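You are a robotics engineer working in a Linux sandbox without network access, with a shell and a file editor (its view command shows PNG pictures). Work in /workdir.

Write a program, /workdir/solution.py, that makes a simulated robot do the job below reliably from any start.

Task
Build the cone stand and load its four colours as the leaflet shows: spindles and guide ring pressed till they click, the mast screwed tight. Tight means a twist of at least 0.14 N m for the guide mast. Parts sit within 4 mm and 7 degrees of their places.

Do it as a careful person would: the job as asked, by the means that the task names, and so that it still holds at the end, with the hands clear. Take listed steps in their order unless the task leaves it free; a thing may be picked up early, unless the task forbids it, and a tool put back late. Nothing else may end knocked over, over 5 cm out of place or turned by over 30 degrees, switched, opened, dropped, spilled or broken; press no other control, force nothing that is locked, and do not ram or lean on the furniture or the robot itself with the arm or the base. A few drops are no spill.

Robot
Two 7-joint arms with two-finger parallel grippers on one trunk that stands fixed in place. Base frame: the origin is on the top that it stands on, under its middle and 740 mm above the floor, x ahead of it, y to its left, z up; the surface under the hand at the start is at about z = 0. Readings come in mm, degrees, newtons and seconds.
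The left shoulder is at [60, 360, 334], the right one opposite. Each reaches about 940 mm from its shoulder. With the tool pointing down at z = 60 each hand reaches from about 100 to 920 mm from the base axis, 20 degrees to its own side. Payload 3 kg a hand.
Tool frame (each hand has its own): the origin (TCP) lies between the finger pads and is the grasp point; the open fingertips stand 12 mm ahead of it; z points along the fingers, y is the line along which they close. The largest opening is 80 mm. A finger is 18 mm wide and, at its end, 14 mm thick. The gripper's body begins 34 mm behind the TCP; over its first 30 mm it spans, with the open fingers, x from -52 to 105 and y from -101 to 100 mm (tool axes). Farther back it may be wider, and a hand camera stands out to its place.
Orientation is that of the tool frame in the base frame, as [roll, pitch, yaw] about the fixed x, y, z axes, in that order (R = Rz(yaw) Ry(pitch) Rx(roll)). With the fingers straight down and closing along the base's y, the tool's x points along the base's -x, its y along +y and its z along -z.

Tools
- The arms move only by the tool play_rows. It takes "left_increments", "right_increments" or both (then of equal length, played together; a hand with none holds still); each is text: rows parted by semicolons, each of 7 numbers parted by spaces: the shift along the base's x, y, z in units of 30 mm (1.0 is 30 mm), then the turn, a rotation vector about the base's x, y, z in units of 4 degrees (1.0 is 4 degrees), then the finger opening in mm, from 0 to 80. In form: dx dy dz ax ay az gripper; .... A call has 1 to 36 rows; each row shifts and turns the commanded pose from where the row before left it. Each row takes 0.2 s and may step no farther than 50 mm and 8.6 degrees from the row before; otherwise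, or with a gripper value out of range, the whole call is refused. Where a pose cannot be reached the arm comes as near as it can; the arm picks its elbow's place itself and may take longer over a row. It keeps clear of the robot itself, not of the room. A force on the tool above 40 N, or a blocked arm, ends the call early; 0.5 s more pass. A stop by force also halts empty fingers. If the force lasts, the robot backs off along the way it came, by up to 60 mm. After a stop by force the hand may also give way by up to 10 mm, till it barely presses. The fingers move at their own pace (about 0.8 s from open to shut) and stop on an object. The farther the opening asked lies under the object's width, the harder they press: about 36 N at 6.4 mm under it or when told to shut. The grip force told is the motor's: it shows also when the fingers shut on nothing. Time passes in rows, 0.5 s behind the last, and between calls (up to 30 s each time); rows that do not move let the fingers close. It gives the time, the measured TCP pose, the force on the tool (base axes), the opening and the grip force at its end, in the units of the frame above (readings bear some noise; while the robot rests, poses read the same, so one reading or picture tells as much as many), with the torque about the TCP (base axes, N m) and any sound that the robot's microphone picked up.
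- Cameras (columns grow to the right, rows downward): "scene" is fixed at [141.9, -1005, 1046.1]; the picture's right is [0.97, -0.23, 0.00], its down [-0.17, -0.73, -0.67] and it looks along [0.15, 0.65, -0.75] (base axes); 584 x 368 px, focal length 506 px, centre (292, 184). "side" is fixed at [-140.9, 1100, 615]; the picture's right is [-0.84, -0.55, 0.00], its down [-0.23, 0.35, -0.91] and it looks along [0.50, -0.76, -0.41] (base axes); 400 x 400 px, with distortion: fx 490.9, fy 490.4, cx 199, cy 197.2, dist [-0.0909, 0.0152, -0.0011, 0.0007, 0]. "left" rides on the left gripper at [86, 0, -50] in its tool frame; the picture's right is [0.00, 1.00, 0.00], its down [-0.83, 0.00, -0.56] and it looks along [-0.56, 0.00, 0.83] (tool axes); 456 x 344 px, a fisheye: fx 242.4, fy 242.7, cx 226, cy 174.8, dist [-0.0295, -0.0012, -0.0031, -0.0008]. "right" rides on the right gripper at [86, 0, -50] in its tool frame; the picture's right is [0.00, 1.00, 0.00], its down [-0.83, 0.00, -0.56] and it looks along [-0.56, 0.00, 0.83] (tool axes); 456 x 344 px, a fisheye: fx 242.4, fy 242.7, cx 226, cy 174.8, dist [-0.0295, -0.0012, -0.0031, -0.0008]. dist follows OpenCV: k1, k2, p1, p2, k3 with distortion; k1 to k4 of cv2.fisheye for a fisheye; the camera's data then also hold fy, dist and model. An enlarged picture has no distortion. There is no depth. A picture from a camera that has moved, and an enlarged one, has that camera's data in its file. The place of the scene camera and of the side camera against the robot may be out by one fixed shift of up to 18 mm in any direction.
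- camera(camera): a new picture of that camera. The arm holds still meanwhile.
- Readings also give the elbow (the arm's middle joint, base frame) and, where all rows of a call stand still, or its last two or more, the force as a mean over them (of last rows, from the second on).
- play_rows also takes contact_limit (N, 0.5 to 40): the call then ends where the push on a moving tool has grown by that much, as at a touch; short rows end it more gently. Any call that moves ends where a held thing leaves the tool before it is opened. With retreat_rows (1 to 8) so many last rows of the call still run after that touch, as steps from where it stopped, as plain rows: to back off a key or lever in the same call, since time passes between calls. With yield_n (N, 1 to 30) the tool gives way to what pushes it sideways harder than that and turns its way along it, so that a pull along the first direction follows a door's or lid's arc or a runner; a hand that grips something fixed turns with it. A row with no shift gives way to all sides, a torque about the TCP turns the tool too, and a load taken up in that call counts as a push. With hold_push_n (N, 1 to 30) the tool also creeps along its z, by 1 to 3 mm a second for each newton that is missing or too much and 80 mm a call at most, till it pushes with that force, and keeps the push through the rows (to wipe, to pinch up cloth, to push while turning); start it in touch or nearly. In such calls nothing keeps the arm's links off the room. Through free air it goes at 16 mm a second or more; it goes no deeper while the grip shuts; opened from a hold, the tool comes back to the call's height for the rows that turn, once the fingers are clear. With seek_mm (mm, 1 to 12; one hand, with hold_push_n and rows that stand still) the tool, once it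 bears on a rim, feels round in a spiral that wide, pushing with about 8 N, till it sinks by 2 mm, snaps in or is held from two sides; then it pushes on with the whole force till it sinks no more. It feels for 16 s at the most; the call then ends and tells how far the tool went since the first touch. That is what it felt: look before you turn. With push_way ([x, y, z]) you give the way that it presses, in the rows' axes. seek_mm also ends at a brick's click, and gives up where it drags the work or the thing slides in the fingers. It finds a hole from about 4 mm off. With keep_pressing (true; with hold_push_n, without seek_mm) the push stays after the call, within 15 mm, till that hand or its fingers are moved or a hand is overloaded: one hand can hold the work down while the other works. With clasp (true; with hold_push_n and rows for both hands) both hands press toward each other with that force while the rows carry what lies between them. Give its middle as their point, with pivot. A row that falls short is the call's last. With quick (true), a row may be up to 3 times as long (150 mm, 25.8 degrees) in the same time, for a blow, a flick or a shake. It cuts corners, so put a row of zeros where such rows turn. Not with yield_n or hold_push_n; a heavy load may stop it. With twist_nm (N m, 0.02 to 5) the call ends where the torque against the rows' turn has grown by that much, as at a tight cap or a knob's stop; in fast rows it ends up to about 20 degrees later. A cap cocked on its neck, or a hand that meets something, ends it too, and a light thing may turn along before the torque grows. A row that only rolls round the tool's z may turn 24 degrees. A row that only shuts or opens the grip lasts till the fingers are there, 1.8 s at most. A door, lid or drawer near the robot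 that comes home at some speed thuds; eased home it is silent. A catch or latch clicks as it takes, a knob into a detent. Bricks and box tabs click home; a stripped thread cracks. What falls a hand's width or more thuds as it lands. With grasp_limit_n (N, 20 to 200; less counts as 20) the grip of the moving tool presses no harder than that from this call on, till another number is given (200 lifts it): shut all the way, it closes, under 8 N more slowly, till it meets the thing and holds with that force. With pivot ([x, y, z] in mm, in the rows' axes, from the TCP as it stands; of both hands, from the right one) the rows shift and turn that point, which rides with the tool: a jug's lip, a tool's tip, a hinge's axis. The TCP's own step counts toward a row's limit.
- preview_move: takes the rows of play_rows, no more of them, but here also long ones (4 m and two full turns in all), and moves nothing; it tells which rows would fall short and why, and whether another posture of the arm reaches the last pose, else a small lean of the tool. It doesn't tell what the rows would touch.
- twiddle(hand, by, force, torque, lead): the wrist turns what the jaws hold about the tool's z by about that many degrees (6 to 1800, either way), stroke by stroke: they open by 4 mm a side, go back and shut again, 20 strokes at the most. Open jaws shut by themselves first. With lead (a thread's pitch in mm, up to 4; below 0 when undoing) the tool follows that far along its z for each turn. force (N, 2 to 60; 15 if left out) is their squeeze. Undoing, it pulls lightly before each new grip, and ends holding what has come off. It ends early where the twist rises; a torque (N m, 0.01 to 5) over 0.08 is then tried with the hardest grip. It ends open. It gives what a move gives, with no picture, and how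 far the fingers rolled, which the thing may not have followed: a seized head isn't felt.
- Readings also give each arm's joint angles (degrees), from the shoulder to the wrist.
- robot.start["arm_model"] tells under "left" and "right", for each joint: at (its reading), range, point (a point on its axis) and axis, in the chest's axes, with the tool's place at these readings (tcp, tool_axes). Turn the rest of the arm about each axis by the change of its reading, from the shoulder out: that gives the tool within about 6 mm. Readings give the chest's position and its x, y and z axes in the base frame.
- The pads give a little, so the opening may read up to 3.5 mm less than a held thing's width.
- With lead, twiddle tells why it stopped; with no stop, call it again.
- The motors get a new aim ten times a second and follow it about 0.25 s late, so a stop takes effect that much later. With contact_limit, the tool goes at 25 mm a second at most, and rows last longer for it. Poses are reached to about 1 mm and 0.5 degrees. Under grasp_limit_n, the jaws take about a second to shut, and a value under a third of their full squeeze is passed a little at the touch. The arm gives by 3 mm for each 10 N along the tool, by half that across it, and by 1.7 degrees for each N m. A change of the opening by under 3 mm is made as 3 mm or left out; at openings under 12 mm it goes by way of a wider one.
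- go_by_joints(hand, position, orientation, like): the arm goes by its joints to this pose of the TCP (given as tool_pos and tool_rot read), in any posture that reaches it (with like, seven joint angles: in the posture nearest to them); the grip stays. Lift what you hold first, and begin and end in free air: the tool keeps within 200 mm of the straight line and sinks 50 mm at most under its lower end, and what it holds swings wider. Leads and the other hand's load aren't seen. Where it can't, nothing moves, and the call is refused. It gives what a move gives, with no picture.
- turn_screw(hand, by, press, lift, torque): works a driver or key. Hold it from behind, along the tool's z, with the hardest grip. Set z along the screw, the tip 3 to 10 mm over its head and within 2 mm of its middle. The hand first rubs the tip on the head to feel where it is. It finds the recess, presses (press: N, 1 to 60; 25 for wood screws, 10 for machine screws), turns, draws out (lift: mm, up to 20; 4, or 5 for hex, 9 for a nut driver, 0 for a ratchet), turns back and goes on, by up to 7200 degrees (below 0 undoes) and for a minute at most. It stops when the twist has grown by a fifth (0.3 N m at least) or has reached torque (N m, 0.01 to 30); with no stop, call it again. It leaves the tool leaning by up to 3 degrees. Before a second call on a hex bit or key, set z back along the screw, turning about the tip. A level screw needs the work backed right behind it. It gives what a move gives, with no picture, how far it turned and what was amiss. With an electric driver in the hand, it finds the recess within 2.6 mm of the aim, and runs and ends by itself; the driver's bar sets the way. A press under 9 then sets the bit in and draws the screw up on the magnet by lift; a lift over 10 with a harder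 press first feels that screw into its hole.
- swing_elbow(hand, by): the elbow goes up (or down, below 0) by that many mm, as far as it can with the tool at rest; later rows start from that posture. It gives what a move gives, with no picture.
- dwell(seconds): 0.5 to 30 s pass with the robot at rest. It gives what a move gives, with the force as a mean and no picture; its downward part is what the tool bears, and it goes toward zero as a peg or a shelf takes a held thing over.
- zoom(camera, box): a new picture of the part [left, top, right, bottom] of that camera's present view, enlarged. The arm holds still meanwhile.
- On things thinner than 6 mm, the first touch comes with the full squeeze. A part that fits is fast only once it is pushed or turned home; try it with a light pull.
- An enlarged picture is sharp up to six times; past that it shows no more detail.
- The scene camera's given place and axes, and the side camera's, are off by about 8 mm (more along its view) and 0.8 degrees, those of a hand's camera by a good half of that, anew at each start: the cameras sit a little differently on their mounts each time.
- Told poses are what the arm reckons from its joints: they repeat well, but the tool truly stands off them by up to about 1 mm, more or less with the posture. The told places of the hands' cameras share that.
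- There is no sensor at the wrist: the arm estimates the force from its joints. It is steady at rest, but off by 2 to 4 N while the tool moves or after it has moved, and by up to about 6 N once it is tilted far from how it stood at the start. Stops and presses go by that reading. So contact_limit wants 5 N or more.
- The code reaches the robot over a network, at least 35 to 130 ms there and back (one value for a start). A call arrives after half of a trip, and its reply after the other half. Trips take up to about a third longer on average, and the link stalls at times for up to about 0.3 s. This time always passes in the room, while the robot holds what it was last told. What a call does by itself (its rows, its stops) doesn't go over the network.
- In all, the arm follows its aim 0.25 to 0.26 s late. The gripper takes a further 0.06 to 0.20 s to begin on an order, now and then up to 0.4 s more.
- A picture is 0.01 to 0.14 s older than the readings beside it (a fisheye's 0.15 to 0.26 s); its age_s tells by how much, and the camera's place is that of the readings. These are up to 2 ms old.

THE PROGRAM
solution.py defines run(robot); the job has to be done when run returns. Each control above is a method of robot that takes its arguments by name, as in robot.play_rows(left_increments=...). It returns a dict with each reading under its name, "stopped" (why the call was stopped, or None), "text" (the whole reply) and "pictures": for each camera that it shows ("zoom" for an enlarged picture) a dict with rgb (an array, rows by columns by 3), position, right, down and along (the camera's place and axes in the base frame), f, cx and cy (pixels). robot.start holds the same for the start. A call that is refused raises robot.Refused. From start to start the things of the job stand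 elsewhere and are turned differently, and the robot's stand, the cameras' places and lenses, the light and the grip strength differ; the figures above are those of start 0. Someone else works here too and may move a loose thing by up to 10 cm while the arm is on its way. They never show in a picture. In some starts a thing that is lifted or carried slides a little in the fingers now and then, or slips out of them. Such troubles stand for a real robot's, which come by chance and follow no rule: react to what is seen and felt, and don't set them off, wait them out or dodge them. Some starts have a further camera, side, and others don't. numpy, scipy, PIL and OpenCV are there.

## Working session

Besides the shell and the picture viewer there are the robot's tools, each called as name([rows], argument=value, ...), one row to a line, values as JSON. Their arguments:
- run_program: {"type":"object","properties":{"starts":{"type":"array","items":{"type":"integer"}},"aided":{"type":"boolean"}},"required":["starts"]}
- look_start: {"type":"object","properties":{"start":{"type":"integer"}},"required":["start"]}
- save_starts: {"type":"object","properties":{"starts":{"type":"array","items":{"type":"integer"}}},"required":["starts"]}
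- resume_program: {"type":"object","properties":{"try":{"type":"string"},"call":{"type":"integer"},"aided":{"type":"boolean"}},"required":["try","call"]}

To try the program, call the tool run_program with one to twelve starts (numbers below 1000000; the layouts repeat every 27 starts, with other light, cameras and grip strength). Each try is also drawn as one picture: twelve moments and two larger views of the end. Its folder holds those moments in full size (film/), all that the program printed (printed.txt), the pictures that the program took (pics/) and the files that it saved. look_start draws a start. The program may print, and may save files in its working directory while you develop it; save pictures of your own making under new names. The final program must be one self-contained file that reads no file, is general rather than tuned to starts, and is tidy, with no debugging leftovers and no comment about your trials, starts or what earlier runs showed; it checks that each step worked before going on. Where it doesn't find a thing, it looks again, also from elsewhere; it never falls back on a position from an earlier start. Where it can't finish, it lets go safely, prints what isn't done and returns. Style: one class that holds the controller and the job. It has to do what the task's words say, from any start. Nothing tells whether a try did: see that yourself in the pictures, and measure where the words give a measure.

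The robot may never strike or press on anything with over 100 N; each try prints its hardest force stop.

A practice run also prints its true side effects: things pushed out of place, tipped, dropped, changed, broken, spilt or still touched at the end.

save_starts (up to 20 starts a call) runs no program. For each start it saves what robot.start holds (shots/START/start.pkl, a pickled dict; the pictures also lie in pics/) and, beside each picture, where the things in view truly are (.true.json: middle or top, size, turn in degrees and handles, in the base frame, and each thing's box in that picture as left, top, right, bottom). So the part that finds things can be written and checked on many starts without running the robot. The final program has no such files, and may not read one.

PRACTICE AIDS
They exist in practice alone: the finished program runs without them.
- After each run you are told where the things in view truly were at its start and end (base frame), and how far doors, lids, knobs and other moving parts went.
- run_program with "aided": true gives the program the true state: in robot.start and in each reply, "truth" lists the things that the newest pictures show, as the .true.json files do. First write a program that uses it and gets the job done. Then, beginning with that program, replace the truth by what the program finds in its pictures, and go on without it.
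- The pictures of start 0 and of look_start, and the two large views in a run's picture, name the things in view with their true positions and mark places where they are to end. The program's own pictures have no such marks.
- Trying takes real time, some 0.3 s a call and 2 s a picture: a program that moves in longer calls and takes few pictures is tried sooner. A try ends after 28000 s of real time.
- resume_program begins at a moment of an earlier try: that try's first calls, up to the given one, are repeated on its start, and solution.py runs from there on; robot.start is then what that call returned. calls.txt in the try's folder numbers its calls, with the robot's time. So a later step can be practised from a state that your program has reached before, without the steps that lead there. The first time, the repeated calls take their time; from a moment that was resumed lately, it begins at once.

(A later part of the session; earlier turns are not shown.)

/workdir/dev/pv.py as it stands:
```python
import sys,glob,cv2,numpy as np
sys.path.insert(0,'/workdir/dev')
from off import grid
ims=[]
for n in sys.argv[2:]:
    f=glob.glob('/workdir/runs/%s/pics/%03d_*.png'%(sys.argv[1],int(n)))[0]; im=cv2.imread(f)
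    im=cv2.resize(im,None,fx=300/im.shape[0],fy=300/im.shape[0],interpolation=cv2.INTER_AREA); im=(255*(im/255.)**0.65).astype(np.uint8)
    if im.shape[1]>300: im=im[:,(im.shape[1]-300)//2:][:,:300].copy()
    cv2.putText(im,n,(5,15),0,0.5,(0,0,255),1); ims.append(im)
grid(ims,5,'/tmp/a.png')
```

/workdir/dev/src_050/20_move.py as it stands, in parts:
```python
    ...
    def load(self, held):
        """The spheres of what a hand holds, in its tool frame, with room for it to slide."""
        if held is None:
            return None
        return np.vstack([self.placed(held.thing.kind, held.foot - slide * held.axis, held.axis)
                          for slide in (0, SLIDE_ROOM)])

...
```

View /tmp/b.png

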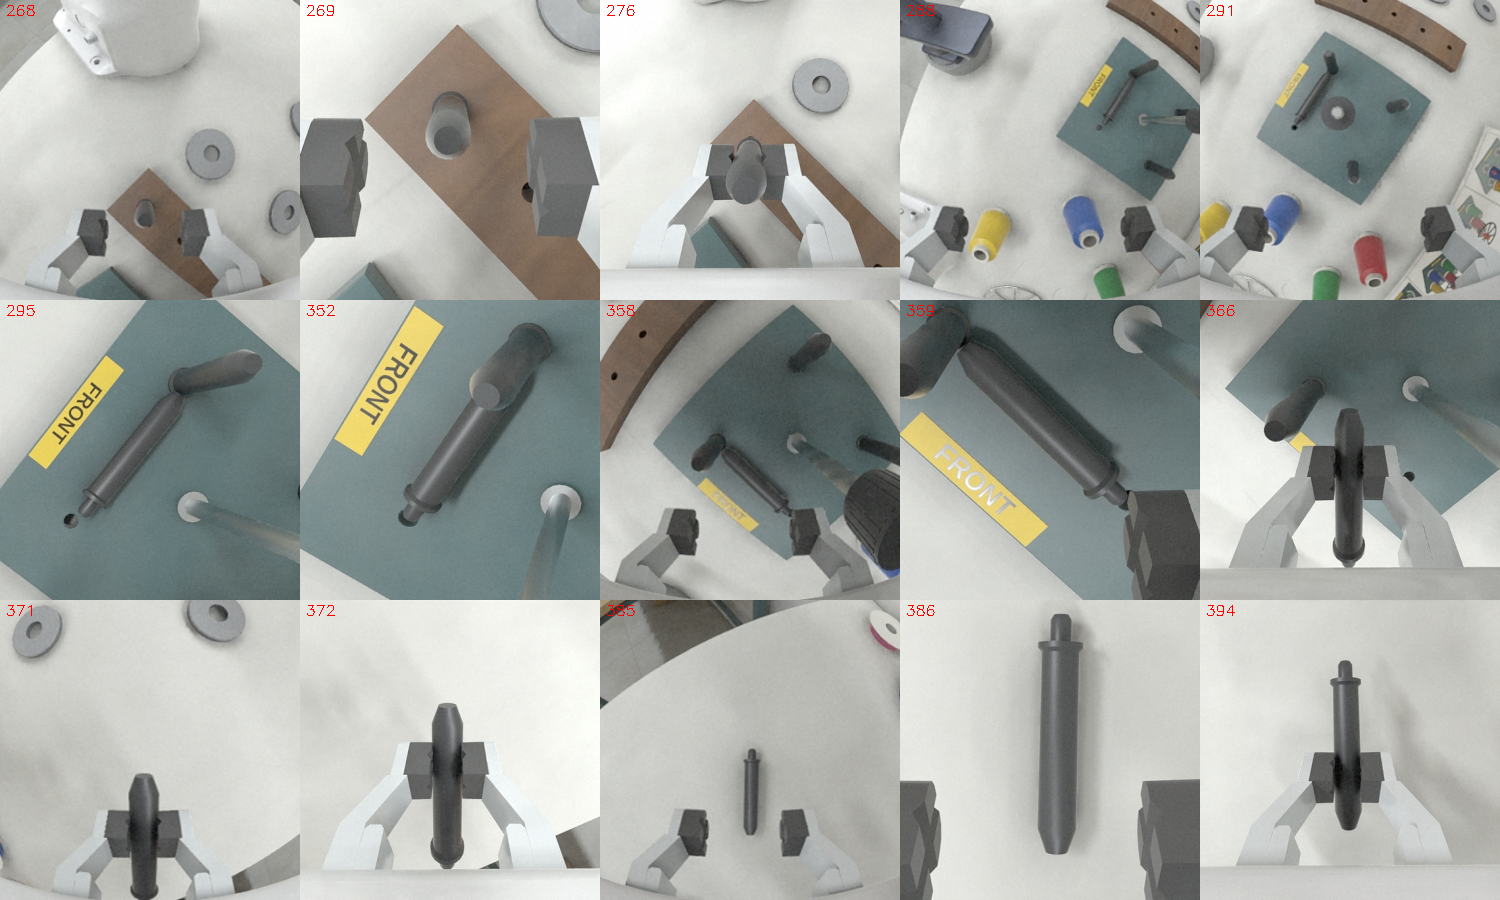

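View /tmp/a.png

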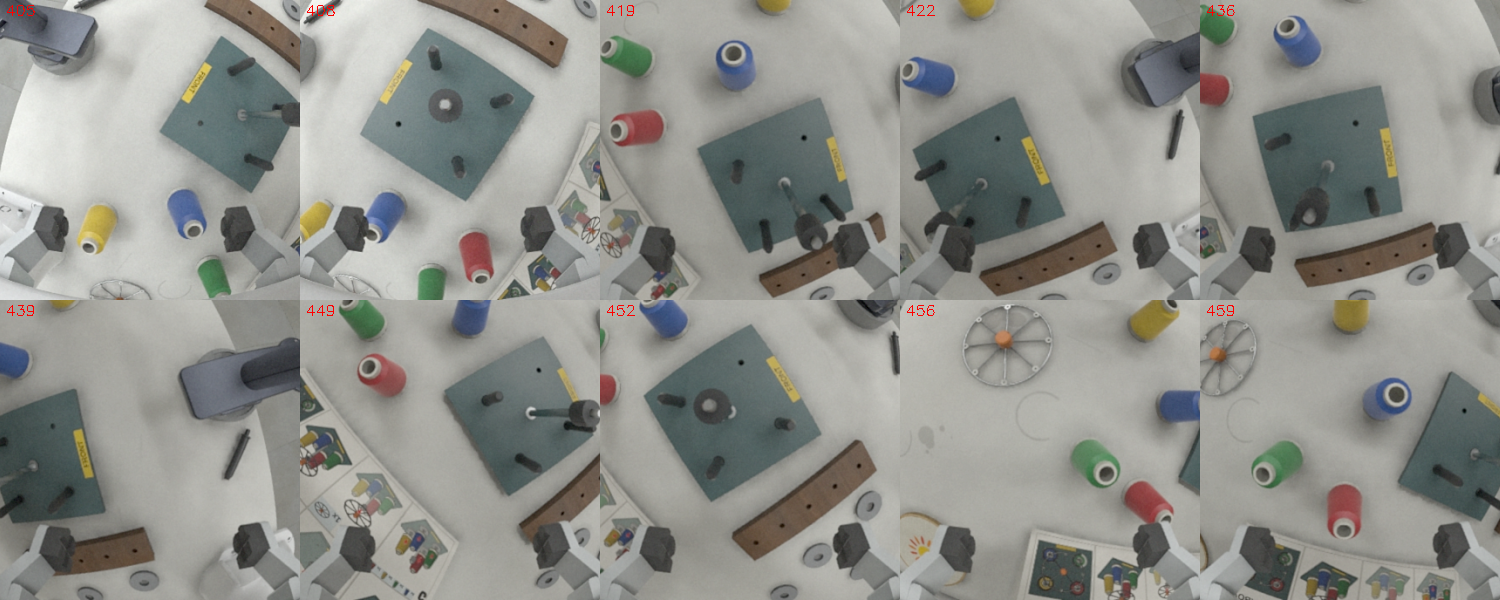

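```bash
cd /workdir; ls runs/050_start177/pics/*.png | xargs -n1 basename | tr '\n' ' ' | cut -c600-; for f in $(ls runs/050_start177/pics/*.json | sed -n 52,95p); do python -c "
import json,glob
j=json.load(open('$f')); print('$(basename $f .json)',j['position'],[round(a,2) for a in j['along']])"; done
```

```text
m.png 261_zoom.png 268_right.png 269_zoom.png 276_zoom.png 283_right.png 284_zoom.png 290_zoom.png 305_zoom.png 314_right.png 315_zoom.png 322_zoom.png 327_zoom.png 332_right.png 333_zoom.png 339_zoom.png 351_left.png 352_zoom.png 359_zoom.png 366_left.png 369_left.png 374_left.png 375_zoom.png 390_left.png 397_left.png 398_zoom.png 413_left.png 420_left.png 421_zoom.png 436_left.png 443_left.png 444_zoom.png 459_left.png 466_left.png 467_zoom.png 481_left.png 490_left.png 491_zoom.png 498_zoom.png 503_left.png 504_zoom.png 511_zoom.png 516_left.png 517_zoom.png 524_zoom.png 529_left.png 530_zoom.png 537_zoom.png 550_right.png 553_right.png 557_right.png 560_right.png 564_right.png 567_right.png 571_right.png 574_right.png 578_right.png 581_right.png 584_right.png 588_right.png 591_right.png 594_right.png 598_right.png 601_right.png 604_right.png 608_right.png 611_right.png 614_right.png 618_right.png 621_right.png 624_right.png 
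284_zoom [320.6, -51.7, 185.0] [-0.21, 0.04, -0.98]
290_zoom [309.7, -47.1, 157.7] [-0.21, 0.04, -0.98]
305_zoom [319.5, -50.7, 214.1] [-0.21, 0.05, -0.98]
314_right [279.4, 262.7, 187.2] [0.1, 0.37, -0.92]
315_zoom [279.4, 262.7, 187.2] [0.1, 0.37, -0.92]
322_zoom [278.8, 264.0, 129.0] [0.1, 0.37, -0.92]
327_zoom [355.7, 63.2, 220.3] [0.1, 0.4, -0.91]
332_right [363.3, -37.9, 200.5] [0.09, 0.42, -0.9]
333_zoom [363.3, -37.9, 200.4] [0.09, 0.42, -0.9]
339_zoom [363.9, -38.6, 195.9] [0.1, 0.44, -0.89]
351_left [184.9, 209.8, 214.3] [-0.09, 0.1, -0.99]
352_zoom [184.9, 209.8, 214.3] [-0.09, 0.1, -0.99]
359_zoom [161.3, 236.6, 156.8] [-0.09, 0.09, -0.99]
366_left [115.3, 178.9, 311.5] [0.11, -0.12, -0.99]
369_left [229.9, 276.1, 311.3] [0.11, -0.12, -0.99]
374_left [111.9, 175.1, 217.9] [-0.13, 0.23, -0.96]
375_zoom [111.9, 175.1, 217.9] [-0.13, 0.23, -0.96]
390_left [111.7, 153.0, 214.7] [-0.11, 0.07, -0.99]
397_left [110.0, 180.6, 217.6] [-0.13, 0.23, -0.96]
398_zoom [110.0, 180.6, 217.6] [-0.13, 0.23, -0.96]
413_left [132.5, 174.4, 215.0] [0.0, 0.13, -0.99]
420_left [111.1, 185.3, 217.9] [-0.14, 0.23, -0.96]
421_zoom [111.1, 185.3, 217.9] [-0.14, 0.23, -0.96]
436_left [122.0, 182.6, 213.1] [-0.03, 0.13, -0.99]
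443_left [112.2, 186.8, 216.0] [-0.13, 0.23, -0.96]
444_zoom [112.2, 186.8, 216.0] [-0.13, 0.23, -0.96]
459_left [123.0, 184.3, 212.8] [-0.03, 0.13, -0.99]
466_left [111.6, 191.1, 215.9] [-0.13, 0.23, -0.96]
467_zoom [111.6, 191.1, 215.9] [-0.13, 0.23, -0.96]
481_left [125.1, 189.3, 213.2] [-0.03, 0.13, -0.99]
490_left [351.3, 392.2, 198.0] [0.21, 0.01, -0.98]
491_zoom [351.3, 392.2, 198.0] [0.21, 0.01, -0.98]
498_zoom [352.8, 394.6, 139.6] [0.21, -0.0, -0.98]
503_left [270.8, -0.6, 213.5] [0.05, 0.23, -0.97]
504_zoom [270.8, -0.6, 213.5] [0.05, 0.23, -0.97]
511_zoom [272.0, 1.9, 211.6] [0.05, 0.21, -0.98]
516_left [329.9, 313.4, 185.5] [0.37, -0.1, -0.93]
517_zoom [329.9, 313.4, 185.5] [0.36, -0.1, -0.93]
524_zoom [330.7, 314.5, 126.3] [0.37, -0.1, -0.93]
529_left [280.2, 38.0, 197.9] [-0.08, -0.41, -0.91]
530_zoom [280.1, 38.0, 197.9] [-0.08, -0.41, -0.91]
537_zoom [277.2, 38.6, 198.5] [-0.08, -0.4, -0.91]
550_right [160.2, 99.5, 279.2] [0.03, 0.56, -0.82]
553_right [159.8, 100.7, 279.1] [0.03, 0.56, -0.82]
```

```bash
cd /workdir; python dev/pv.py 050_start177 351 352 359 366 369 374 375 390 398 413 421 444 467 481 550; awk '$1>=300 && $1<=440 {printf "%s:%s:%s ", $1,$2, substr($4,1,4)}' runs/050_start177/calls.txt
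```

```text
300:626.1:play 301:632.4:play 302:634.6:go_b 303:639.3:go_b 304:642.3:go_b 305:648.2:play 306:650.1:go_b 307:651.9:play 308:652.9:play 309:654.1:dwel 310:654.2:came 311:654.5:zoom 312:655.7:play 313:660.8:play 314:662.2:play 315:663.5:dwel 316:665.2:play 317:666.5:dwel 318:666.5:zoom 319:670.6:play 320:671.6:play 321:673.6:play 322:675.1:play 323:676.4:dwel 324:676.5:came 325:678.3:play 326:679.5:dwel 327:679.6:came 328:685.2:play 329:687.4:play 330:688.3:play 331:689.6:dwel 332:689.6:came 333:689.8:zoom 334:691.0:play 335:696.2:play 336:697.4:play 337:698.6:dwel 338:701.2:play 339:702.6:play 340:705.1:play 341:712.7:play 342:714.8:play 343:716.8:play 344:718.5:play 345:719.5:play 346:720.8:dwel 347:720.9:came 348:724.6:play 349:726.4:play 350:728.4:play 351:730.5:play 352:731.5:play 353:732.8:dwel 354:732.8:came 355:733.0:zoom 356:734.2:play 357:739.4:play 358:740.7:play 359:742.0:dwel 360:744.6:play 361:745.9:play 362:748.5:play 363:753.5:play 364:755.7:play 365:757.7:play 366:759.4:play 367:760.4:play 368:761.7:dwel 369:761.7:came 370:765.9:play 371:767.7:play 372:769.7:play 373:771.8:play 374:772.8:play 375:774.1:dwel 376:774.1:came 377:774.3:zoom 378:775.6:play 379:780.8:play 380:782.1:play 381:783.4:dwel 382:786.0:play 383:787.3:play 384:789.9:play 385:794.6:play 386:796.8:play 387:798.3:play 388:800.1:play 389:801.0:play 390:802.3:dwel 391:802.4:came 392:805.6:play 393:807.4:play 394:809.0:play 395:811.1:play 396:812.1:play 397:813.4:dwel 398:813.4:came 399:813.6:zoom 400:814.8:play 401:819.9:play 402:821.1:play 403:822.4:dwel 404:824.9:play 405:826.1:play 406:828.6:play 407:833.3:play 408:835.7:play 409:837.2:play 410:839.0:play 411:840.0:play 412:841.2:dwel 413:841.3:came 414:844.3:play 415:846.1:play 416:847.8:play 417:850.0:play 418:851.0:play 419:852.2:dwel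 420:852.3:came 421:852.4:zoom 422:853.6:play 423:858.7:play 424:859.9:play 425:861.2:dwel 426:863.7:play 427:864.9:play 428:867.5:play 429:872.0:play 430:874.4:play 431:876.0:play 432:877.9:play 433:878.9:play 434:880.2:dwel 435:880.2:came 436:883.5:play 437:895.3:play 438:897.3:play 439:900.6:play 440:902.1:go_b 
```

View /tmp/a.png

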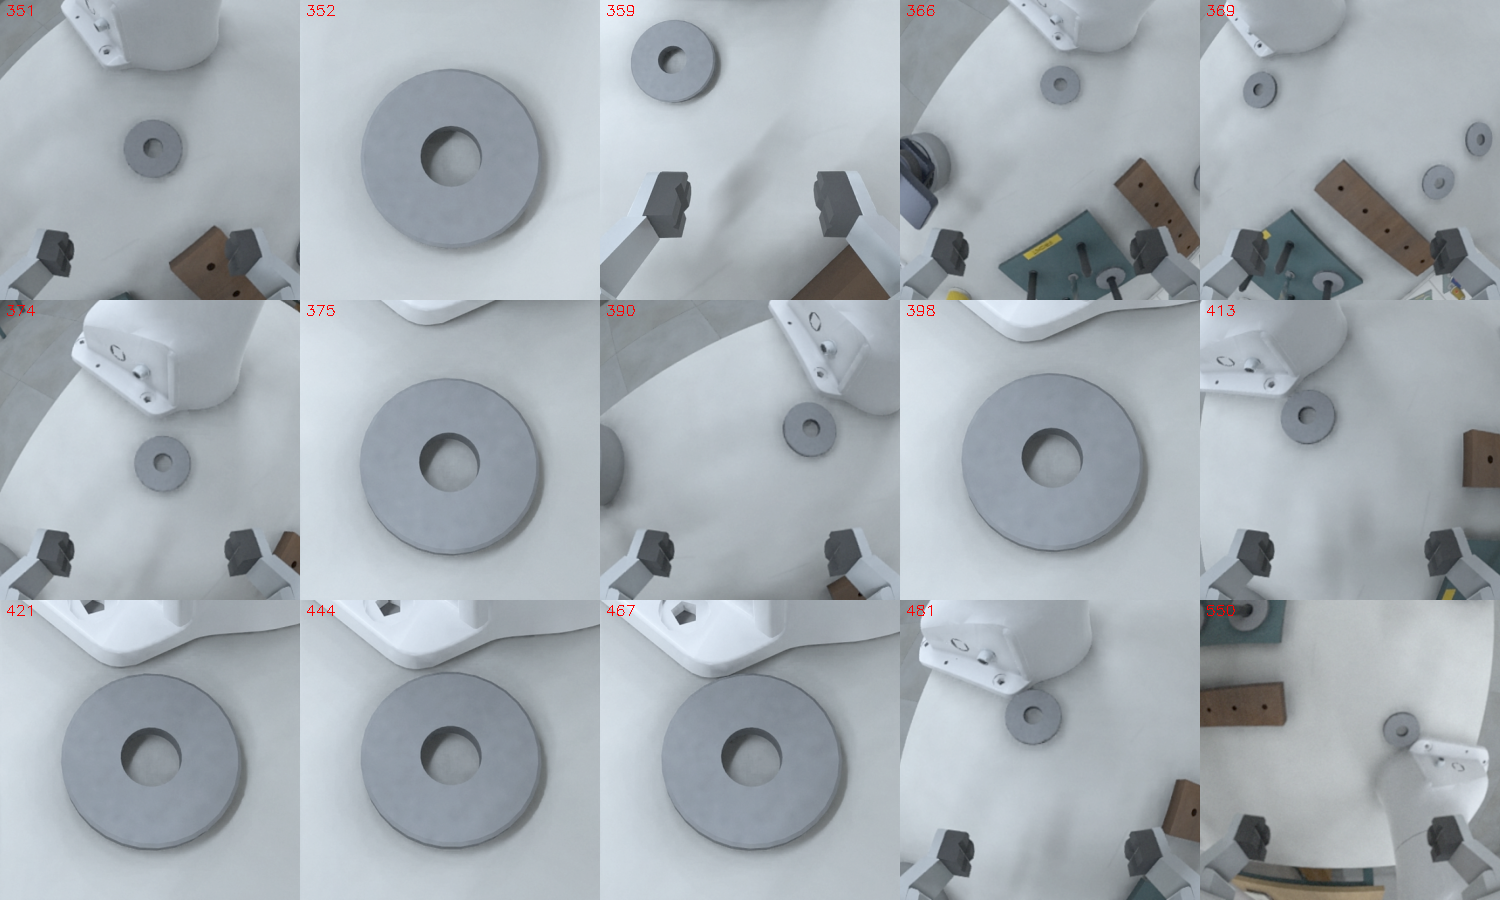

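```bash
cd /workdir; for f in exp_pad.py exp_pad2.py force_drag.py cramp.py exp_base.py; do echo "=== $f"; cat dev/$f; done; grep -l "exp_pad\|def experiment" runs/*/solution.py | head; ls -la --time-style=full-iso dev/exp_pad.py dev/exp_pad2.py dev/force_drag.py dev/cramp.py dev/exp_base.py | cut -c30-; ls -d --time-style=full-iso -l runs/03[0-9]* runs/04[0-3]* | awk '{print $7,$9}' | cut -c1-5,19- | awk -F_ '!s[$1]++' | head -30
```

```text
=== exp_pad.py


def run(robot):
    c = ConeStand(robot)
    np.set_printoptions(precision=1, suppress=True)
    T = [t for t in robot.start['truth'] if 'felt pad' in t['name']]
    t = max(T, key=lambda t: t['centre'][0])
    pad = [x for x in c.things if x.kind == 'pad'][0]
    pad.foot = np.array([*t['centre'][:2], 0.0])
    h = 'left'
    out = []
    def rd(r): return '%.1f/%.1f%s' % (r[h + '_width'], r[h + '_grasp_force'], '!' if r['stopped'] else '')
    def seq(ops):
        return c.call('play_rows', left_increments=';'.join('0 0 0 0 0 0 %g' % o for o in ops))
    for lean, ops in [(0, [52]), (0, [60, 56, 52]), (12, [60, 56, 52]), (22, [58, 52]), (0, [58, 54, 50]), (12, [58, 54, 50]), (22, [59, 55, 51]), (12, [59, 55, 51]), (0, [50]), (12, [57, 54, 51]), (0, [57, 53])]:
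        g = c.grip_pose(pad, 180, lean)
        c.arms[h].opening = 74
        c.leg(h, c.raised(g, 60)); c.leg(h, g, speed=12)
        s = '%d %s: ' % (lean, ops)
        s += rd(seq(ops)); c.arms[h].opening = ops[-1]
        s += ' ' + rd(c.call('dwell', seconds=0.5)); s += ' ' + rd(c.call('dwell', seconds=1))
        s += ' up ' + rd(c.glide(h, c.raised(g, 30), speed=12)); s += ' ' + rd(c.glide(h, c.raised(g, 100), speed=30))
        s += ' ' + rd(c.glide(h, c.raised(g, 1), speed=20))
        c.set_opening(h, 74)
        c.leg(h, c.raised(g, 100))
        r = c.call('camera', camera=h)
        t = min([t for t in r['truth'] if 'felt pad' in t['name']], key=lambda t: np.linalg.norm(t['centre'] - pad.foot))
        s += ' %s' % (np.array(t['centre']) - pad.foot)
        pad.foot = np.array([*t['centre'][:2], 0.0])
        print(s)
=== exp_pad2.py


def run(robot):
    c = ConeStand(robot)
    np.set_printoptions(precision=1, suppress=True)
    h = 'left'
    for k in HANDS:
        x, y = c.pose(k)[:2]; c.leg(k, np.array([min(x, 440), y, 360, 180, 0]))
    pad = [x for x in c.things if x.kind == 'pad'][0]
    pad.foot = np.array([298., 392, 0])
    def rd(r): return '%.1f/%.1f%s' % (r[h + '_width'], r[h + '_grasp_force'], '!' if r['stopped'] else '')
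    def where():
        r = c.call('camera', camera=h)
        t = min([t for t in r['truth'] if 'felt pad' in t['name']], key=lambda t: np.linalg.norm(t['centre'] - pad.foot))
        return np.array(t['centre']), t['tilt']
    c.leg(h, np.array([330, 392, 200, 180, 30.]))
    sign = 1
    for short, sq in [(0, 52.5), (8, 52.5), (12, 52.5), (12, 50), (16, 52.5), (16, 50), (16, 47), (20, 50), (20, 47), (20, 43), (14, 50), (14, 50)]:
        g = c.grip_pose(pad, SimpleNamespace(heading=180, lean=50, along=4.5, opening=74)); g[0] += short
        c.arms[h].opening = 74
        c.leg(h, c.raised(g, 60)); c.leg(h, g, speed=12)
        s = '%d %s: ' % (short, sq)
        c.set_opening(h, sq); s += rd(c.call('dwell', seconds=0.7))
        s += ' up ' + rd(c.glide(h, g + [27, 0, 45, 0, 0], speed=12)); s += ' ' + rd(c.glide(h, g + [80, 0, 140, 0, 0], speed=30))
        c.call('dwell', seconds=1); p, tilt = where(); s += ' held %s %s' % (p - pad.foot - [80, 0, 140], tilt)
        c.glide(h, c.raised(g, 30)); c.glide(h, c.raised(g, 1), speed=20)
        c.set_opening(h, 74)
        c.leg(h, c.raised(g, 100)); p, tilt = where()
        s += ' %s' % (p - pad.foot)
        pad.foot = p * [1, 1, 0]
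        print(s)
    for lean, out, deep in [(50, 18, 3), (50, 18, 5), (50, 18, 1.5), (36, 18, 3), (0, 0, 3)]:
        pose = np.array([0, 0, 0, 180, lean], float)
        pose[:3] = pad.foot + [out, 0, 9 - deep] - c.axes(pose) @ [-9 * np.sign(lean), 0, 12]
        c.arms[h].opening = 4.0
        c.leg(h, c.raised(pose, 60)); c.descend(h, pose, 6)
        z = c.pose(h)[2] - pose[2]; f0 = c.state[h + '_contact_force']
        c.nudge(h, -np.clip(z - 1, 0, 2.5) * UP); f1 = c.state[h + '_contact_force']
        r = c.glide(h, c.pose(h) + [30 * sign, 0, 0, 0, 0], contact_limit=15); f2 = c.state[h + '_contact_force']
        c.glide(h, c.raised(c.pose(h), 110), speed=15.); c.set_opening(h, 74); p, tilt = where()
        print(lean, out, deep, 'z %.1f' % z, f0, f1, f2, r['stopped'], p - pad.foot); pad.foot = p * [1, 1, 0]; sign = -sign
=== force_drag.py


# ---- dev only: pretends once after each drop that there is no grip
_cg = ConeStand.choose_grip; _DRAGGED = {}
def _cg2(self, thing):
    if thing.place is None and _DROP.get(id(thing), 0) > _DRAGGED.get(id(thing), 0) and (self.tilt(thing.axis) > 60 or thing.kind in ('pad', 'ring')):
        _DRAGGED[id(thing)] = _DROP[id(thing)]; return None
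    return _cg(self, thing)
ConeStand.choose_grip = _cg2
_fs = ConeStand.freeing_shifts
def _fs2(self, thing):
    own, others = self.placed(thing.kind, thing.foot, thing.axis), np.vstack([self.slab_spheres(), self.standing([thing])])
    for shift in _fs(self, thing):
        yield 2.5 * shift if np.linalg.norm(shift) < 25 and all(self.gap(own + [*(k * shift), 0], others) > -2 for k in (1.5, 2, 2.5)) else shift
ConeStand.freeing_shifts = _fs2
_GUTTER = True
=== cramp.py


_next = ConeStand.next_part
_TARGETS = [(-70, 121), (15, 119), (-45, 127), (50, 124), (-20, 134), (-60, 119), (0, 122), (-76, 125)]
def _next2(self):
    pad = _next(self); h = 'left'; base = self.arms[h].foot
    if pad.kind == 'cone': raise self.Stuck('test over')
    if pad.kind != 'pad' or pad.foot is None or hasattr(pad, 'cramped'): return pad
    pad.cramped = True
    n = sum(hasattr(t, 'cramped') for t in self.things) - 1 + 4 * (int(self.robot.start['left_tool_pos'][0]) % 2)
    b, r = _TARGETS[n]; out = self.yawed(b)[:, 0]
    try:
        self.choose_grip = lambda t: (self.grips(h, t, 22, self.scene_for(h, t)) or self.grips(h, t, 42, self.scene_for(h, t)))[0]
        g = self.grasp(pad)
        self.leg(h, self.pose(h) + 45 * g.way, speed=14.0); self.check_hold(h)
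        held = self.arms[h].held
        for rr in (200, 185, 170, 215):
            pl = self.new_place('table', (base + rr * out)[:2], 45, 0)
            if self.gap(self.placed('pad', self.at(pl, 0), UP), np.vstack([self.standing(), self.slab_spheres()])) > 5: break
        # carried with the hand leaning, so it is let fall from just over the table
        pose = self.off_ground(np.array([*pl.point, 0, b + 180, max(g.lean, 30.)]), 74)
        self.travel(h, pose + [*(40 * out[:2]), 100, 0, 0]); self.glide(h, self.raised(pose, 3), contact_limit=8)
        self.arms[h].held = None; self.set_opening(h, 74); self.leg(h, pose + [*(40 * out[:2]), 100, 0, 0], speed=15.)
        pad.foot, pad.axis = self.at(pl, 0), UP
        self.look_closely(h, pad)
        g = SimpleNamespace(heading=self.bearing(base - pad.foot), lean=50, along=4.5, short=9, opening=74)
        pose = self.grip_pose(pad, g); self.leg(h, self.raised(pose, 40)); self.glide(h, pose, contact_limit=10)
        self.set_opening(h, 52.5); self.call('dwell', seconds=0.7)
        self.glide(h, pose + [*(self.unit(base - pad.foot)[:2] * (self.apart(pad.foot, base) - r)), 0, 0, 0], contact_limit=15)
        self.set_opening(h, 74); self.leg(h, self.pose(h) + [*(60 * out[:2]), 100, 0, 0], speed=15.)
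        _log('CRAMPED', b, r)
    except (self.Trouble, IndexError) as e:
        print(b, r, 'setup failed', e); self.back_off()
    del self.choose_grip
    if self.arms[h].held is None: self.forget(pad, base + r * out)
    pad.tried = []
    return pad
ConeStand.next_part = _next2
=== exp_base.py


def run(robot):
    import re, pickle
    c = ConeStand(robot); out = []
    np.set_printoptions(precision=1, suppress=True, linewidth=200)
    def probe(h, poses):
        place, axes = c.arms[h].aim; rows = []
        for p in poses:
            A = c.axes(p); rows.append(np.r_[(p[:3] - place) / 30, Rotation.from_matrix(A @ axes.T).as_rotvec(degrees=True) / 4, 74]); place, axes = p[:3], A
        return robot.preview_move(**{h + '_increments': ';'.join(' '.join('%.5f' % v for v in r) for r in rows)})['text']
    def series(h, base, b, heading, lean, rs):
        ps = []
        for r in rs:
            p = np.array([*(base + c.yawed(b) @ [r, 0, 0])[:2], 0, heading, lean]); ps.append(c.off_ground(p, 74))
        return ps
    for h in HANDS:
        x, y = c.pose(h)[:2]; c.leg(h, np.array([min(x, 440), y, 360, 180, 0]))
    base = c.arms['left'].foot; rs = np.arange(200, 95, -4)
    c.park('right', base + [150, -100, 0])
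    for b in (-85, -55, -15, 20, 60):
        bb = max(b, -60); p = np.array([*(base + c.yawed(bb) @ [380, 0, 0])[:2], 300, bb + 180, 20]); c.travel('left', p)
        for lean in (32, 42, 50):
            for phi in (0, 25, -25, 45, -45):
                ps = series('left', base, b, b + 180 + phi, lean, rs[5:])
                first = series('left', base, b, b + 180 + phi, lean, [260 if b > -80 else 200])[0]
                t = probe('left', [c.raised(first, 100), first] + ps)
                out.append(('left', b, lean, phi, ps, t, None))
    c.park('left', base + [30, -120, 0])
    for b in (-100, -75, -45, -15):
        pt = base + c.yawed(b) @ [200, 0, 0]
        c.park('left', pt)
        p = np.array([330, 60, 330, 200, 0.])
        for head, leans in ((b, (-22, -12, 0)), (b + 180, (32, 42, 50))):
            p[3] = head
            try: c.travel('right', p)
            except c.Trouble as e: print(b, head, e); continue
            for lean in leans:
                for phi in (0, 25, -25):
                    ps = series('right', base, b, head + phi, lean, rs)
                    first = series('right', base, b, head + phi, lean, [240])[0]
                    t = probe('right', [c.raised(first, 100), first] + ps)
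                    out.append(('right', b, lean, phi, ps, t, c.joints('left')))
    pickle.dump(dict(out=out, start=dict(robot.start)), open('data.pkl', 'wb'))
    print(out[5][5][:600])
 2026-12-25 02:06:40.180425444 +0000 dev/cramp.py
 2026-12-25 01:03:37.703847733 +0000 dev/exp_base.py
 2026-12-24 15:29:07.915247894 +0000 dev/exp_pad.py
 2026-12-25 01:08:02.540583417 +0000 dev/exp_pad2.py
 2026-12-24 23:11:21.326068935 +0000 dev/force_drag.py
20:08 runs/030_start100
20:09 runs/030_start101
20:07 runs/030_start102
20:14 runs/030_start103
20:05 runs/030_start106
20:06 runs/030_start111
20:37 runs/031_start103
20:36 runs/031_start112
20:38 runs/031_start113
20:45 runs/031_start114
20:39 runs/031_start115
20:23 runs/031_start117
20:35 runs/031_start58
21:07 runs/032_start1
21:09 runs/032_start2
21:04 runs/032_start5
21:15 runs/032_start6
21:12 runs/032_start7
21:05 runs/032_start8
21:44 runs/033_start117
21:41 runs/033_start120
21:43 runs/033_start121
21:39 runs/033_start124
21:40 runs/033_start125
21:42 runs/033_start127
23:00 runs/034_start3
22:58 runs/034_start5
22:35 runs/034_start6
23:30 runs/035_start12
23:28 runs/035_start5
```

```bash
cd /workdir; for f in $(grep -l "for short, sq in" runs/*/solution.py); do d=$(dirname $f); echo $d; cat $d/printed.txt; done; for f in $(grep -l "_TARGETS" runs/*/solution.py); do d=$(dirname $f); echo "== $d"; cat $d/printed.txt | head; grep "CRAMPED\|GRIP felt\|PUSH\|FOUND" $d/log.txt | cut -c1-150; done
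```

```text
runs/040_start135
0 52.5: 52.4/1.5 up 52.4/1.7 52.4/1.1 held [  -7. -101. -135.] 0 [-1.  0.  5.]
8 52.5: 52.7/0.9 up 52.7/1.2 52.7/1.0 held [  -6. -101. -135.] 0 [-4.  1.  5.]
12 52.5: 50.9/1.5 up 50.9/1.4 50.9/1.4 held [  -2. -102. -135.] 0 [-2.  0.  5.]
12 50: 50.4/1.9 up 50.4/1.5 50.4/2.1 held [   0. -102. -135.] 0 [0. 0. 5.]
16 52.5: 52.4/0.0 up 52.4/0.0 52.4/0.0 held [ -82.    0. -135.] 0 [-2.  0.  5.]
16 50: 50.4/0.1 up 50.4/0.1 50.4/0.2 held [ -88.    0. -135.] 0 [-8.  0.  5.]
16 47: 47.4/0.1 up 47.4/0.1 47.4/0.1 held [ -89.    0. -135.] 0 [-9.  0.  5.]
20 50: 50.4/0.0 up 50.4/0.0 50.4/0.0 held [ -80.    0. -135.] 0 [0. 0. 5.]
20 47: 47.4/0.1 up 47.4/0.2 47.4/0.1 held [ -87.    2. -135.] 0 [  9. -78.   5.]
20 43: 43.5/0.1 up 43.5/0.2 43.5/0.1 held [ -88.    3. -135.] 0 [-8.  3.  5.]
14 50: 50.4/0.0 up 50.4/0.0 50.4/0.0 held [ -84.    0. -135.] 0 [-4.  0.  5.]
14 50: 50.4/0.2 up 50.4/0.1 50.4/0.1 held [ -81.    0. -135.] 0 [-1.  1.  5.]
50 18 3 z 2.2 [0.2, 0.5, 7.0] [0.1, 0.7, 8.5] [0.4, -1.3, 5.8] None [1. 0. 5.]
50 18 5 z 4.4 [-0.2, -0.3, 6.4] [-0.3, -0.3, 10.3] [1.5, 0.0, 7.2] None [-9. -1.  5.]
50 18 1.5 z 1.4 [0.2, -1.0, 6.3] [0.1, -1.0, 6.2] [-1.1, -0.6, 2.9] None [0. 0. 5.]
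36 18 3 z 2.2 [0.1, 0.3, 7.7] [-0.6, 0.4, 8.9] [0.7, 0.1, 9.9] stopped in row 2 (left hand): the force on the tool changed by as much as was asked; the commanded pose now lies on the row's line, as far along as the tool got [-4.  1.  5.]
Traceback (most recent call last):
  File "solution.py", line 2055, in run
    c.leg(h, c.raised(pose, 60)); c.descend(h, pose, 6)
    ~~~~~^^^^^^^^^^^^^^^^^^^^^^^
  File "solution.py", line 491, in leg
    raise self.Trouble("the %s hand did not get to its pose" % hand)
<run_path>.ConeStand.Trouble: the left hand did not get to its pose
== runs/043_start133
-60 119 setup failed the felt pad slipped out of the left hand
-76 125 setup failed the felt pad is not where it was
Stopping: test over
Not done: red cone, yellow cone, green cone, blue cone, guide ring
279 CRAMPED -20 134
287   FOUND felt pad mid [180.5 316.8   4.5] [0.0, 0.0, 1.0] None 0.86 true-est [-0.5  0.2  0.5] tilt 0/0
287 GRIP felt pad [180.5 316.8   0. ]  left 165 50 4 s6 c153 t=590
300 GRIP felt pad [213.7 311.    0. ]  right 0 -22 4 s0 c53 t=615
367   FOUND felt pad mid [252.2 360.1   4.5] [0.0, 0.0, 1.0] None 0.63 true-est [-0.2  0.9  0.5] tilt 0/0
367 GRIP felt pad [252.2 360.1   0. ]  left 180 42 4 s0 c5 t=767
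433 CRAMPED 0 122
441   FOUND felt pad mid [180.4 360.4   4.5] [0.0, 0.0, 1.0] None 0.00 true-est [-1.4  0.6  0.5] tilt 0/0
441 GRIP felt pad [180.4 360.4   0. ]  left 180 50 4 s6 c160 t=899
454 GRIP felt pad [212.8 360.5   0. ]  left 210 42 4 s0 c59 t=922
519   FOUND felt pad mid [107.7 170.    4.5] [0.0, 0.0, 1.0] None 0.87 true-est [-0.7  2.   0.5] tilt 0/0
519 GRIP felt pad [107.7 170.    0. ]  left 165 42 4 s0 c10 t=1049
== runs/043_start136
Trying again: no hand could get at the felt pad
-45 127 setup failed the felt pad is not where it was
Trying again: no hand could get at the felt pad
Trying again: no hand could get at the felt pad
Trying again: no hand could get at the felt pad
Trying again: no hand could get at the felt pad
Trying again: no hand could get at the felt pad
Trying again: no hand could get at the felt pad
Trying again: no hand could get at the felt pad
Trying again: no hand could get at the felt pad
274 CRAMPED -70 121
286   FOUND felt pad mid [101.  243.6   4.5] [0.0, 0.0, 1.0] None 0.57 true-est [-1.   1.4  0.5] tilt 0/0
286 GRIP felt pad [101.  243.6   0. ]  left 105 50 4 s6 c154 t=602
306 GRIP felt pad [108.3 213.9   0. ]  left 135 42 4 s0 c50 t=656
366 CRAMPED 15 119
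374   FOUND felt pad mid [170.  391.6   4.5] [0.0, 0.0, 1.0] None 0.33 true-est [-0.  -1.6  0.5] tilt 0/0
374 NO GRIP felt pad [170.  391.6   0. ]
427   FOUND felt pad mid [209.3 209.6  24.1] [0.0, 0.0, 1.0] None 0.82 true-est [ 0.7 -0.6  0.9] tilt 0/0
427 NO GRIP felt pad [209.3 209.6  19.6]
456 CRAMPED 50 124
465   FOUND felt pad mid [137.3 456.1   4.5] [0.0, 0.0, 1.0] None 0.41 true-est [ 1.7 -1.1  0.5] tilt 0/0
465 GRIP felt pad [137.3 456.1   0. ]  left 240 50 4 s6 c156 t=910
478 GRIP felt pad [154.  484.9   0. ]  left 210 42 4 s0 c34 t=935
507 NO GRIP felt pad [170.  391.6   0. ]
507   PUSH felt pad [170.  391.6   4.5] ('left', array([222.8, 373.2,  18.1, 195. ,  50. ]), array([-39. ,  22.5,   0. ]))
525   FOUND felt pad mid [160.  395.8   4.5] [0.0, 0.0, 1.0] None 0.37 true-est [ 0.  -0.8  0.5] tilt 0/0
525 NO GRIP felt pad [160.  395.8   0. ]
525   PUSH felt pad [160.  395.8   4.5] None
531   FOUND felt pad mid [159.9 396.1   4.5] [0.0, 0.0, 1.0] None 0.83 true-est [ 0.1 -1.1  0.5] tilt 0/0
531 NO GRIP felt pad [159.9 396.1   0. ]
531   PUSH felt pad [159.9 396.1   4.5] None
537   FOUND felt pad mid [159.6 396.6   4.5] [0.0, 0.0, 1.0] None 0.82 true-est [ 0.4 -1.6  0.5] tilt 0/0
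537 NO GRIP felt pad [159.6 396.6   0. ]
537   PUSH felt pad [159.6 396.6   4.5] None
543   FOUND felt pad mid [160.  396.4   4.5] [0.0, 0.0, 1.0] None 0.38 true-est [ 0.  -1.4  0.5] tilt 0/0
543 NO GRIP felt pad [160.  396.4   0. ]
543   PUSH felt pad [160.  396.4   4.5] None
549   FOUND felt pad mid [159.9 396.4   4.5] [0.0, 0.0, 1.0] None 0.32 true-est [ 0.1 -1.4  0.5] tilt 0/0
549 NO GRIP felt pad [159.9 396.4   0. ]
549   PUSH felt pad [159.9 396.4   4.5] None
555   FOUND felt pad mid [159.5 396.3   4.5] [0.0, 0.0, 1.0] None 0.32 true-est [ 0.5 -1.3  0.5] tilt 0/0
555 NO GRIP felt pad [159.5 396.3   0. ]
555   PUSH felt pad [159.5 396.3   4.5] None
561   FOUND felt pad mid [159.6 396.5   4.5] [0.0, 0.0, 1.0] None 0.33 true-est [ 0.4 -1.5  0.5] tilt 0/0
561 NO GRIP felt pad [159.6 396.5   0. ]
561   PUSH felt pad [159.6 396.5   4.5] None
567   FOUND felt pad mid [159.8 396.7   4.5] [0.0, 0.0, 1.0] None 0.32 true-est [ 0.2 -1.7  0.5] tilt 0/0
567 NO GRIP felt pad [159.8 396.7   0. ]
567   PUSH felt pad [159.8 396.7   4.5] None
573   FOUND felt pad mid [160.  396.2   4.5] [0.0, 0.0, 1.0] None 0.29 true-est [-0.  -1.2  0.5] tilt 0/0
573 NO GRIP felt pad [160.  396.2   0. ]
573   PUSH felt pad [160.  396.2   4.5] None
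579   FOUND felt pad mid [160.  396.2   4.5] [0.0, 0.0, 1.0] None 0.70 true-est [ 0.  -1.2  0.5] tilt 0/0
579 NO GRIP felt pad [160.  396.2   0. ]
579   PUSH felt pad [160.  396.2   4.5] None
585   FOUND felt pad mid [160.1 396.2   4.5] [0.0, 0.0, 1.0] None 0.32 true-est [-0.1 -1.2  0.5] tilt 0/0
585 NO GRIP felt pad [160.1 396.2   0. ]
585   PUSH felt pad [160.1 396.2   4.5] None
== runs/043_start139
Trying again: no hand could get at the felt pad
Trying again: no hand could get at the felt pad
Trying again: no hand could get at the felt pad
Trying again: no hand could get at the felt pad
Trying again: no hand could get at the felt pad
Trying again: no hand could get at the felt pad
Trying again: no hand could get at the felt pad
Trying again: no hand could get at the felt pad
Trying again: no hand could get at the felt pad
Trying again: no hand could get at the felt pad
280 CRAMPED -70 121
292   FOUND felt pad mid [101.4 246.1   4.5] [0.0, 0.0, 1.0] None 0.00 true-est [-0.4  1.9  0.5] tilt 0/0
292 GRIP felt pad [101.4 246.1   0. ]  left 105 50 4 s6 c159 t=627
312 GRIP felt pad [110.4 214.7   0. ]  left 135 42 4 s0 c50 t=681
372 CRAMPED 15 119
380   FOUND felt pad mid [175.4 388.6   4.5] [0.0, 0.0, 1.0] None 0.32 true-est [-1.4  1.4  0.5] tilt 0/0
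380 GRIP felt pad [175.4 388.6   0. ]  left 195 50 4 s11 c253 t=791
393 GRIP felt pad [206.8 398.1   0. ]  left 195 42 4 s0 c29 t=815
400 GRIP felt pad [174.1 387.9   0. ]  left 195 50 4 s11 c255 t=826
415 GRIP felt pad [205.2 396.5   0. ]  left 195 42 4 s0 c38 t=852
422 GRIP felt pad [172.2 387.2   0. ]  left 195 50 4 s11 c259 t=864
437 GRIP felt pad [203.1 395.4   0. ]  left 195 42 4 s0 c50 t=891
444 NO GRIP felt pad [169.4 385.3   0. ]
475 CRAMPED -45 127
483   FOUND felt pad mid [147.9 271.6   4.5] [0.0, 0.0, 1.0] None 0.73 true-est [-0.9  1.4  0.5] tilt 0/0
483 NO GRIP felt pad [147.9 271.6   0. ]
511 CRAMPED 50 124
520   FOUND felt pad mid [139.8 451.3   4.5] [0.0, 0.0, 1.0] None 0.52 true-est [-0.8  1.7  0.5] tilt 0/0
520 GRIP felt pad [139.8 451.3   0. ]  left 225 50 4 s6 c158 t=1026
533 GRIP felt pad [163.  475.1   0. ]  left 255 42 4 s0 c47 t=1049
565 NO GRIP felt pad [169.4 385.3   0. ]
565   PUSH felt pad [169.4 385.3   4.5] None
573   FOUND felt pad mid [169.3 385.4   4.5] [0.0, 0.0, 1.0] None 0.29 true-est [-2.3  0.6  0.5] tilt 0/0
573 NO GRIP felt pad [169.3 385.4   0. ]
573   PUSH felt pad [169.3 385.4   4.5] None
579   FOUND felt pad mid [169.  385.1   4.5] [0.0, 0.0, 1.0] None 0.28 true-est [-2.   0.9  0.5] tilt 0/0
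579 NO GRIP felt pad [169.  385.1   0. ]
579   PUSH felt pad [169.  385.1   4.5] None
585   FOUND felt pad mid [169.  385.4   4.5] [0.0, 0.0, 1.0] None 0.34 true-est [-2.   0.6  0.5] tilt 0/0
585 NO GRIP felt pad [169.  385.4   0. ]
585   PUSH felt pad [169.  385.4   4.5] None
591   FOUND felt pad mid [169.4 385.2   4.5] [0.0, 0.0, 1.0] None 0.34 true-est [-2.4  0.8  0.5] tilt 0/0
591 NO GRIP felt pad [169.4 385.2   0. ]
591   PUSH felt pad [169.4 385.2   4.5] None
597   FOUND felt pad mid [169.  385.2   4.5] [0.0, 0.0, 1.0] None 0.72 true-est [-2.   0.8  0.5] tilt 0/0
597 NO GRIP felt pad [169.  385.2   0. ]
597   PUSH felt pad [169.  385.2   4.5] None
603   FOUND felt pad mid [169.  385.2   4.5] [0.0, 0.0, 1.0] None 0.27 true-est [-2.   0.8  0.5] tilt 0/0
603 NO GRIP felt pad [169.  385.2   0. ]
603   PUSH felt pad [169.  385.2   4.5] None
609   FOUND felt pad mid [169.1 385.3   4.5] [0.0, 0.0, 1.0] None 0.30 true-est [-2.1  0.7  0.5] tilt 0/0
609 NO GRIP felt pad [169.1 385.3   0. ]
609   PUSH felt pad [169.1 385.3   4.5] None
615   FOUND felt pad mid [169.2 385.3   4.5] [0.0, 0.0, 1.0] None 0.30 true-est [-2.2  0.7  0.5] tilt 0/0
615 NO GRIP felt pad [169.2 385.3   0. ]
615   PUSH felt pad [169.2 385.3   4.5] None
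621   FOUND felt pad mid [169.2 385.1   4.5] [0.0, 0.0, 1.0] None 0.78 true-est [-2.2  0.9  0.5] tilt 0/0
621 NO GRIP felt pad [169.2 385.1   0. ]
621   PUSH felt pad [169.2 385.1   4.5] None
627   FOUND felt pad mid [168.9 385.4   4.5] [0.0, 0.0, 1.0] None 0.26 true-est [-1.9  0.6  0.5] tilt 0/0
627 NO GRIP felt pad [168.9 385.4   0. ]
627   PUSH felt pad [168.9 385.4   4.5] None
633   FOUND felt pad mid [169.1 385.3   4.5] [0.0, 0.0, 1.0] None 0.35 true-est [-2.1  0.7  0.5] tilt 0/0
633 NO GRIP felt pad [169.1 385.3   0. ]
633   PUSH felt pad [169.1 385.3   4.5] None
```

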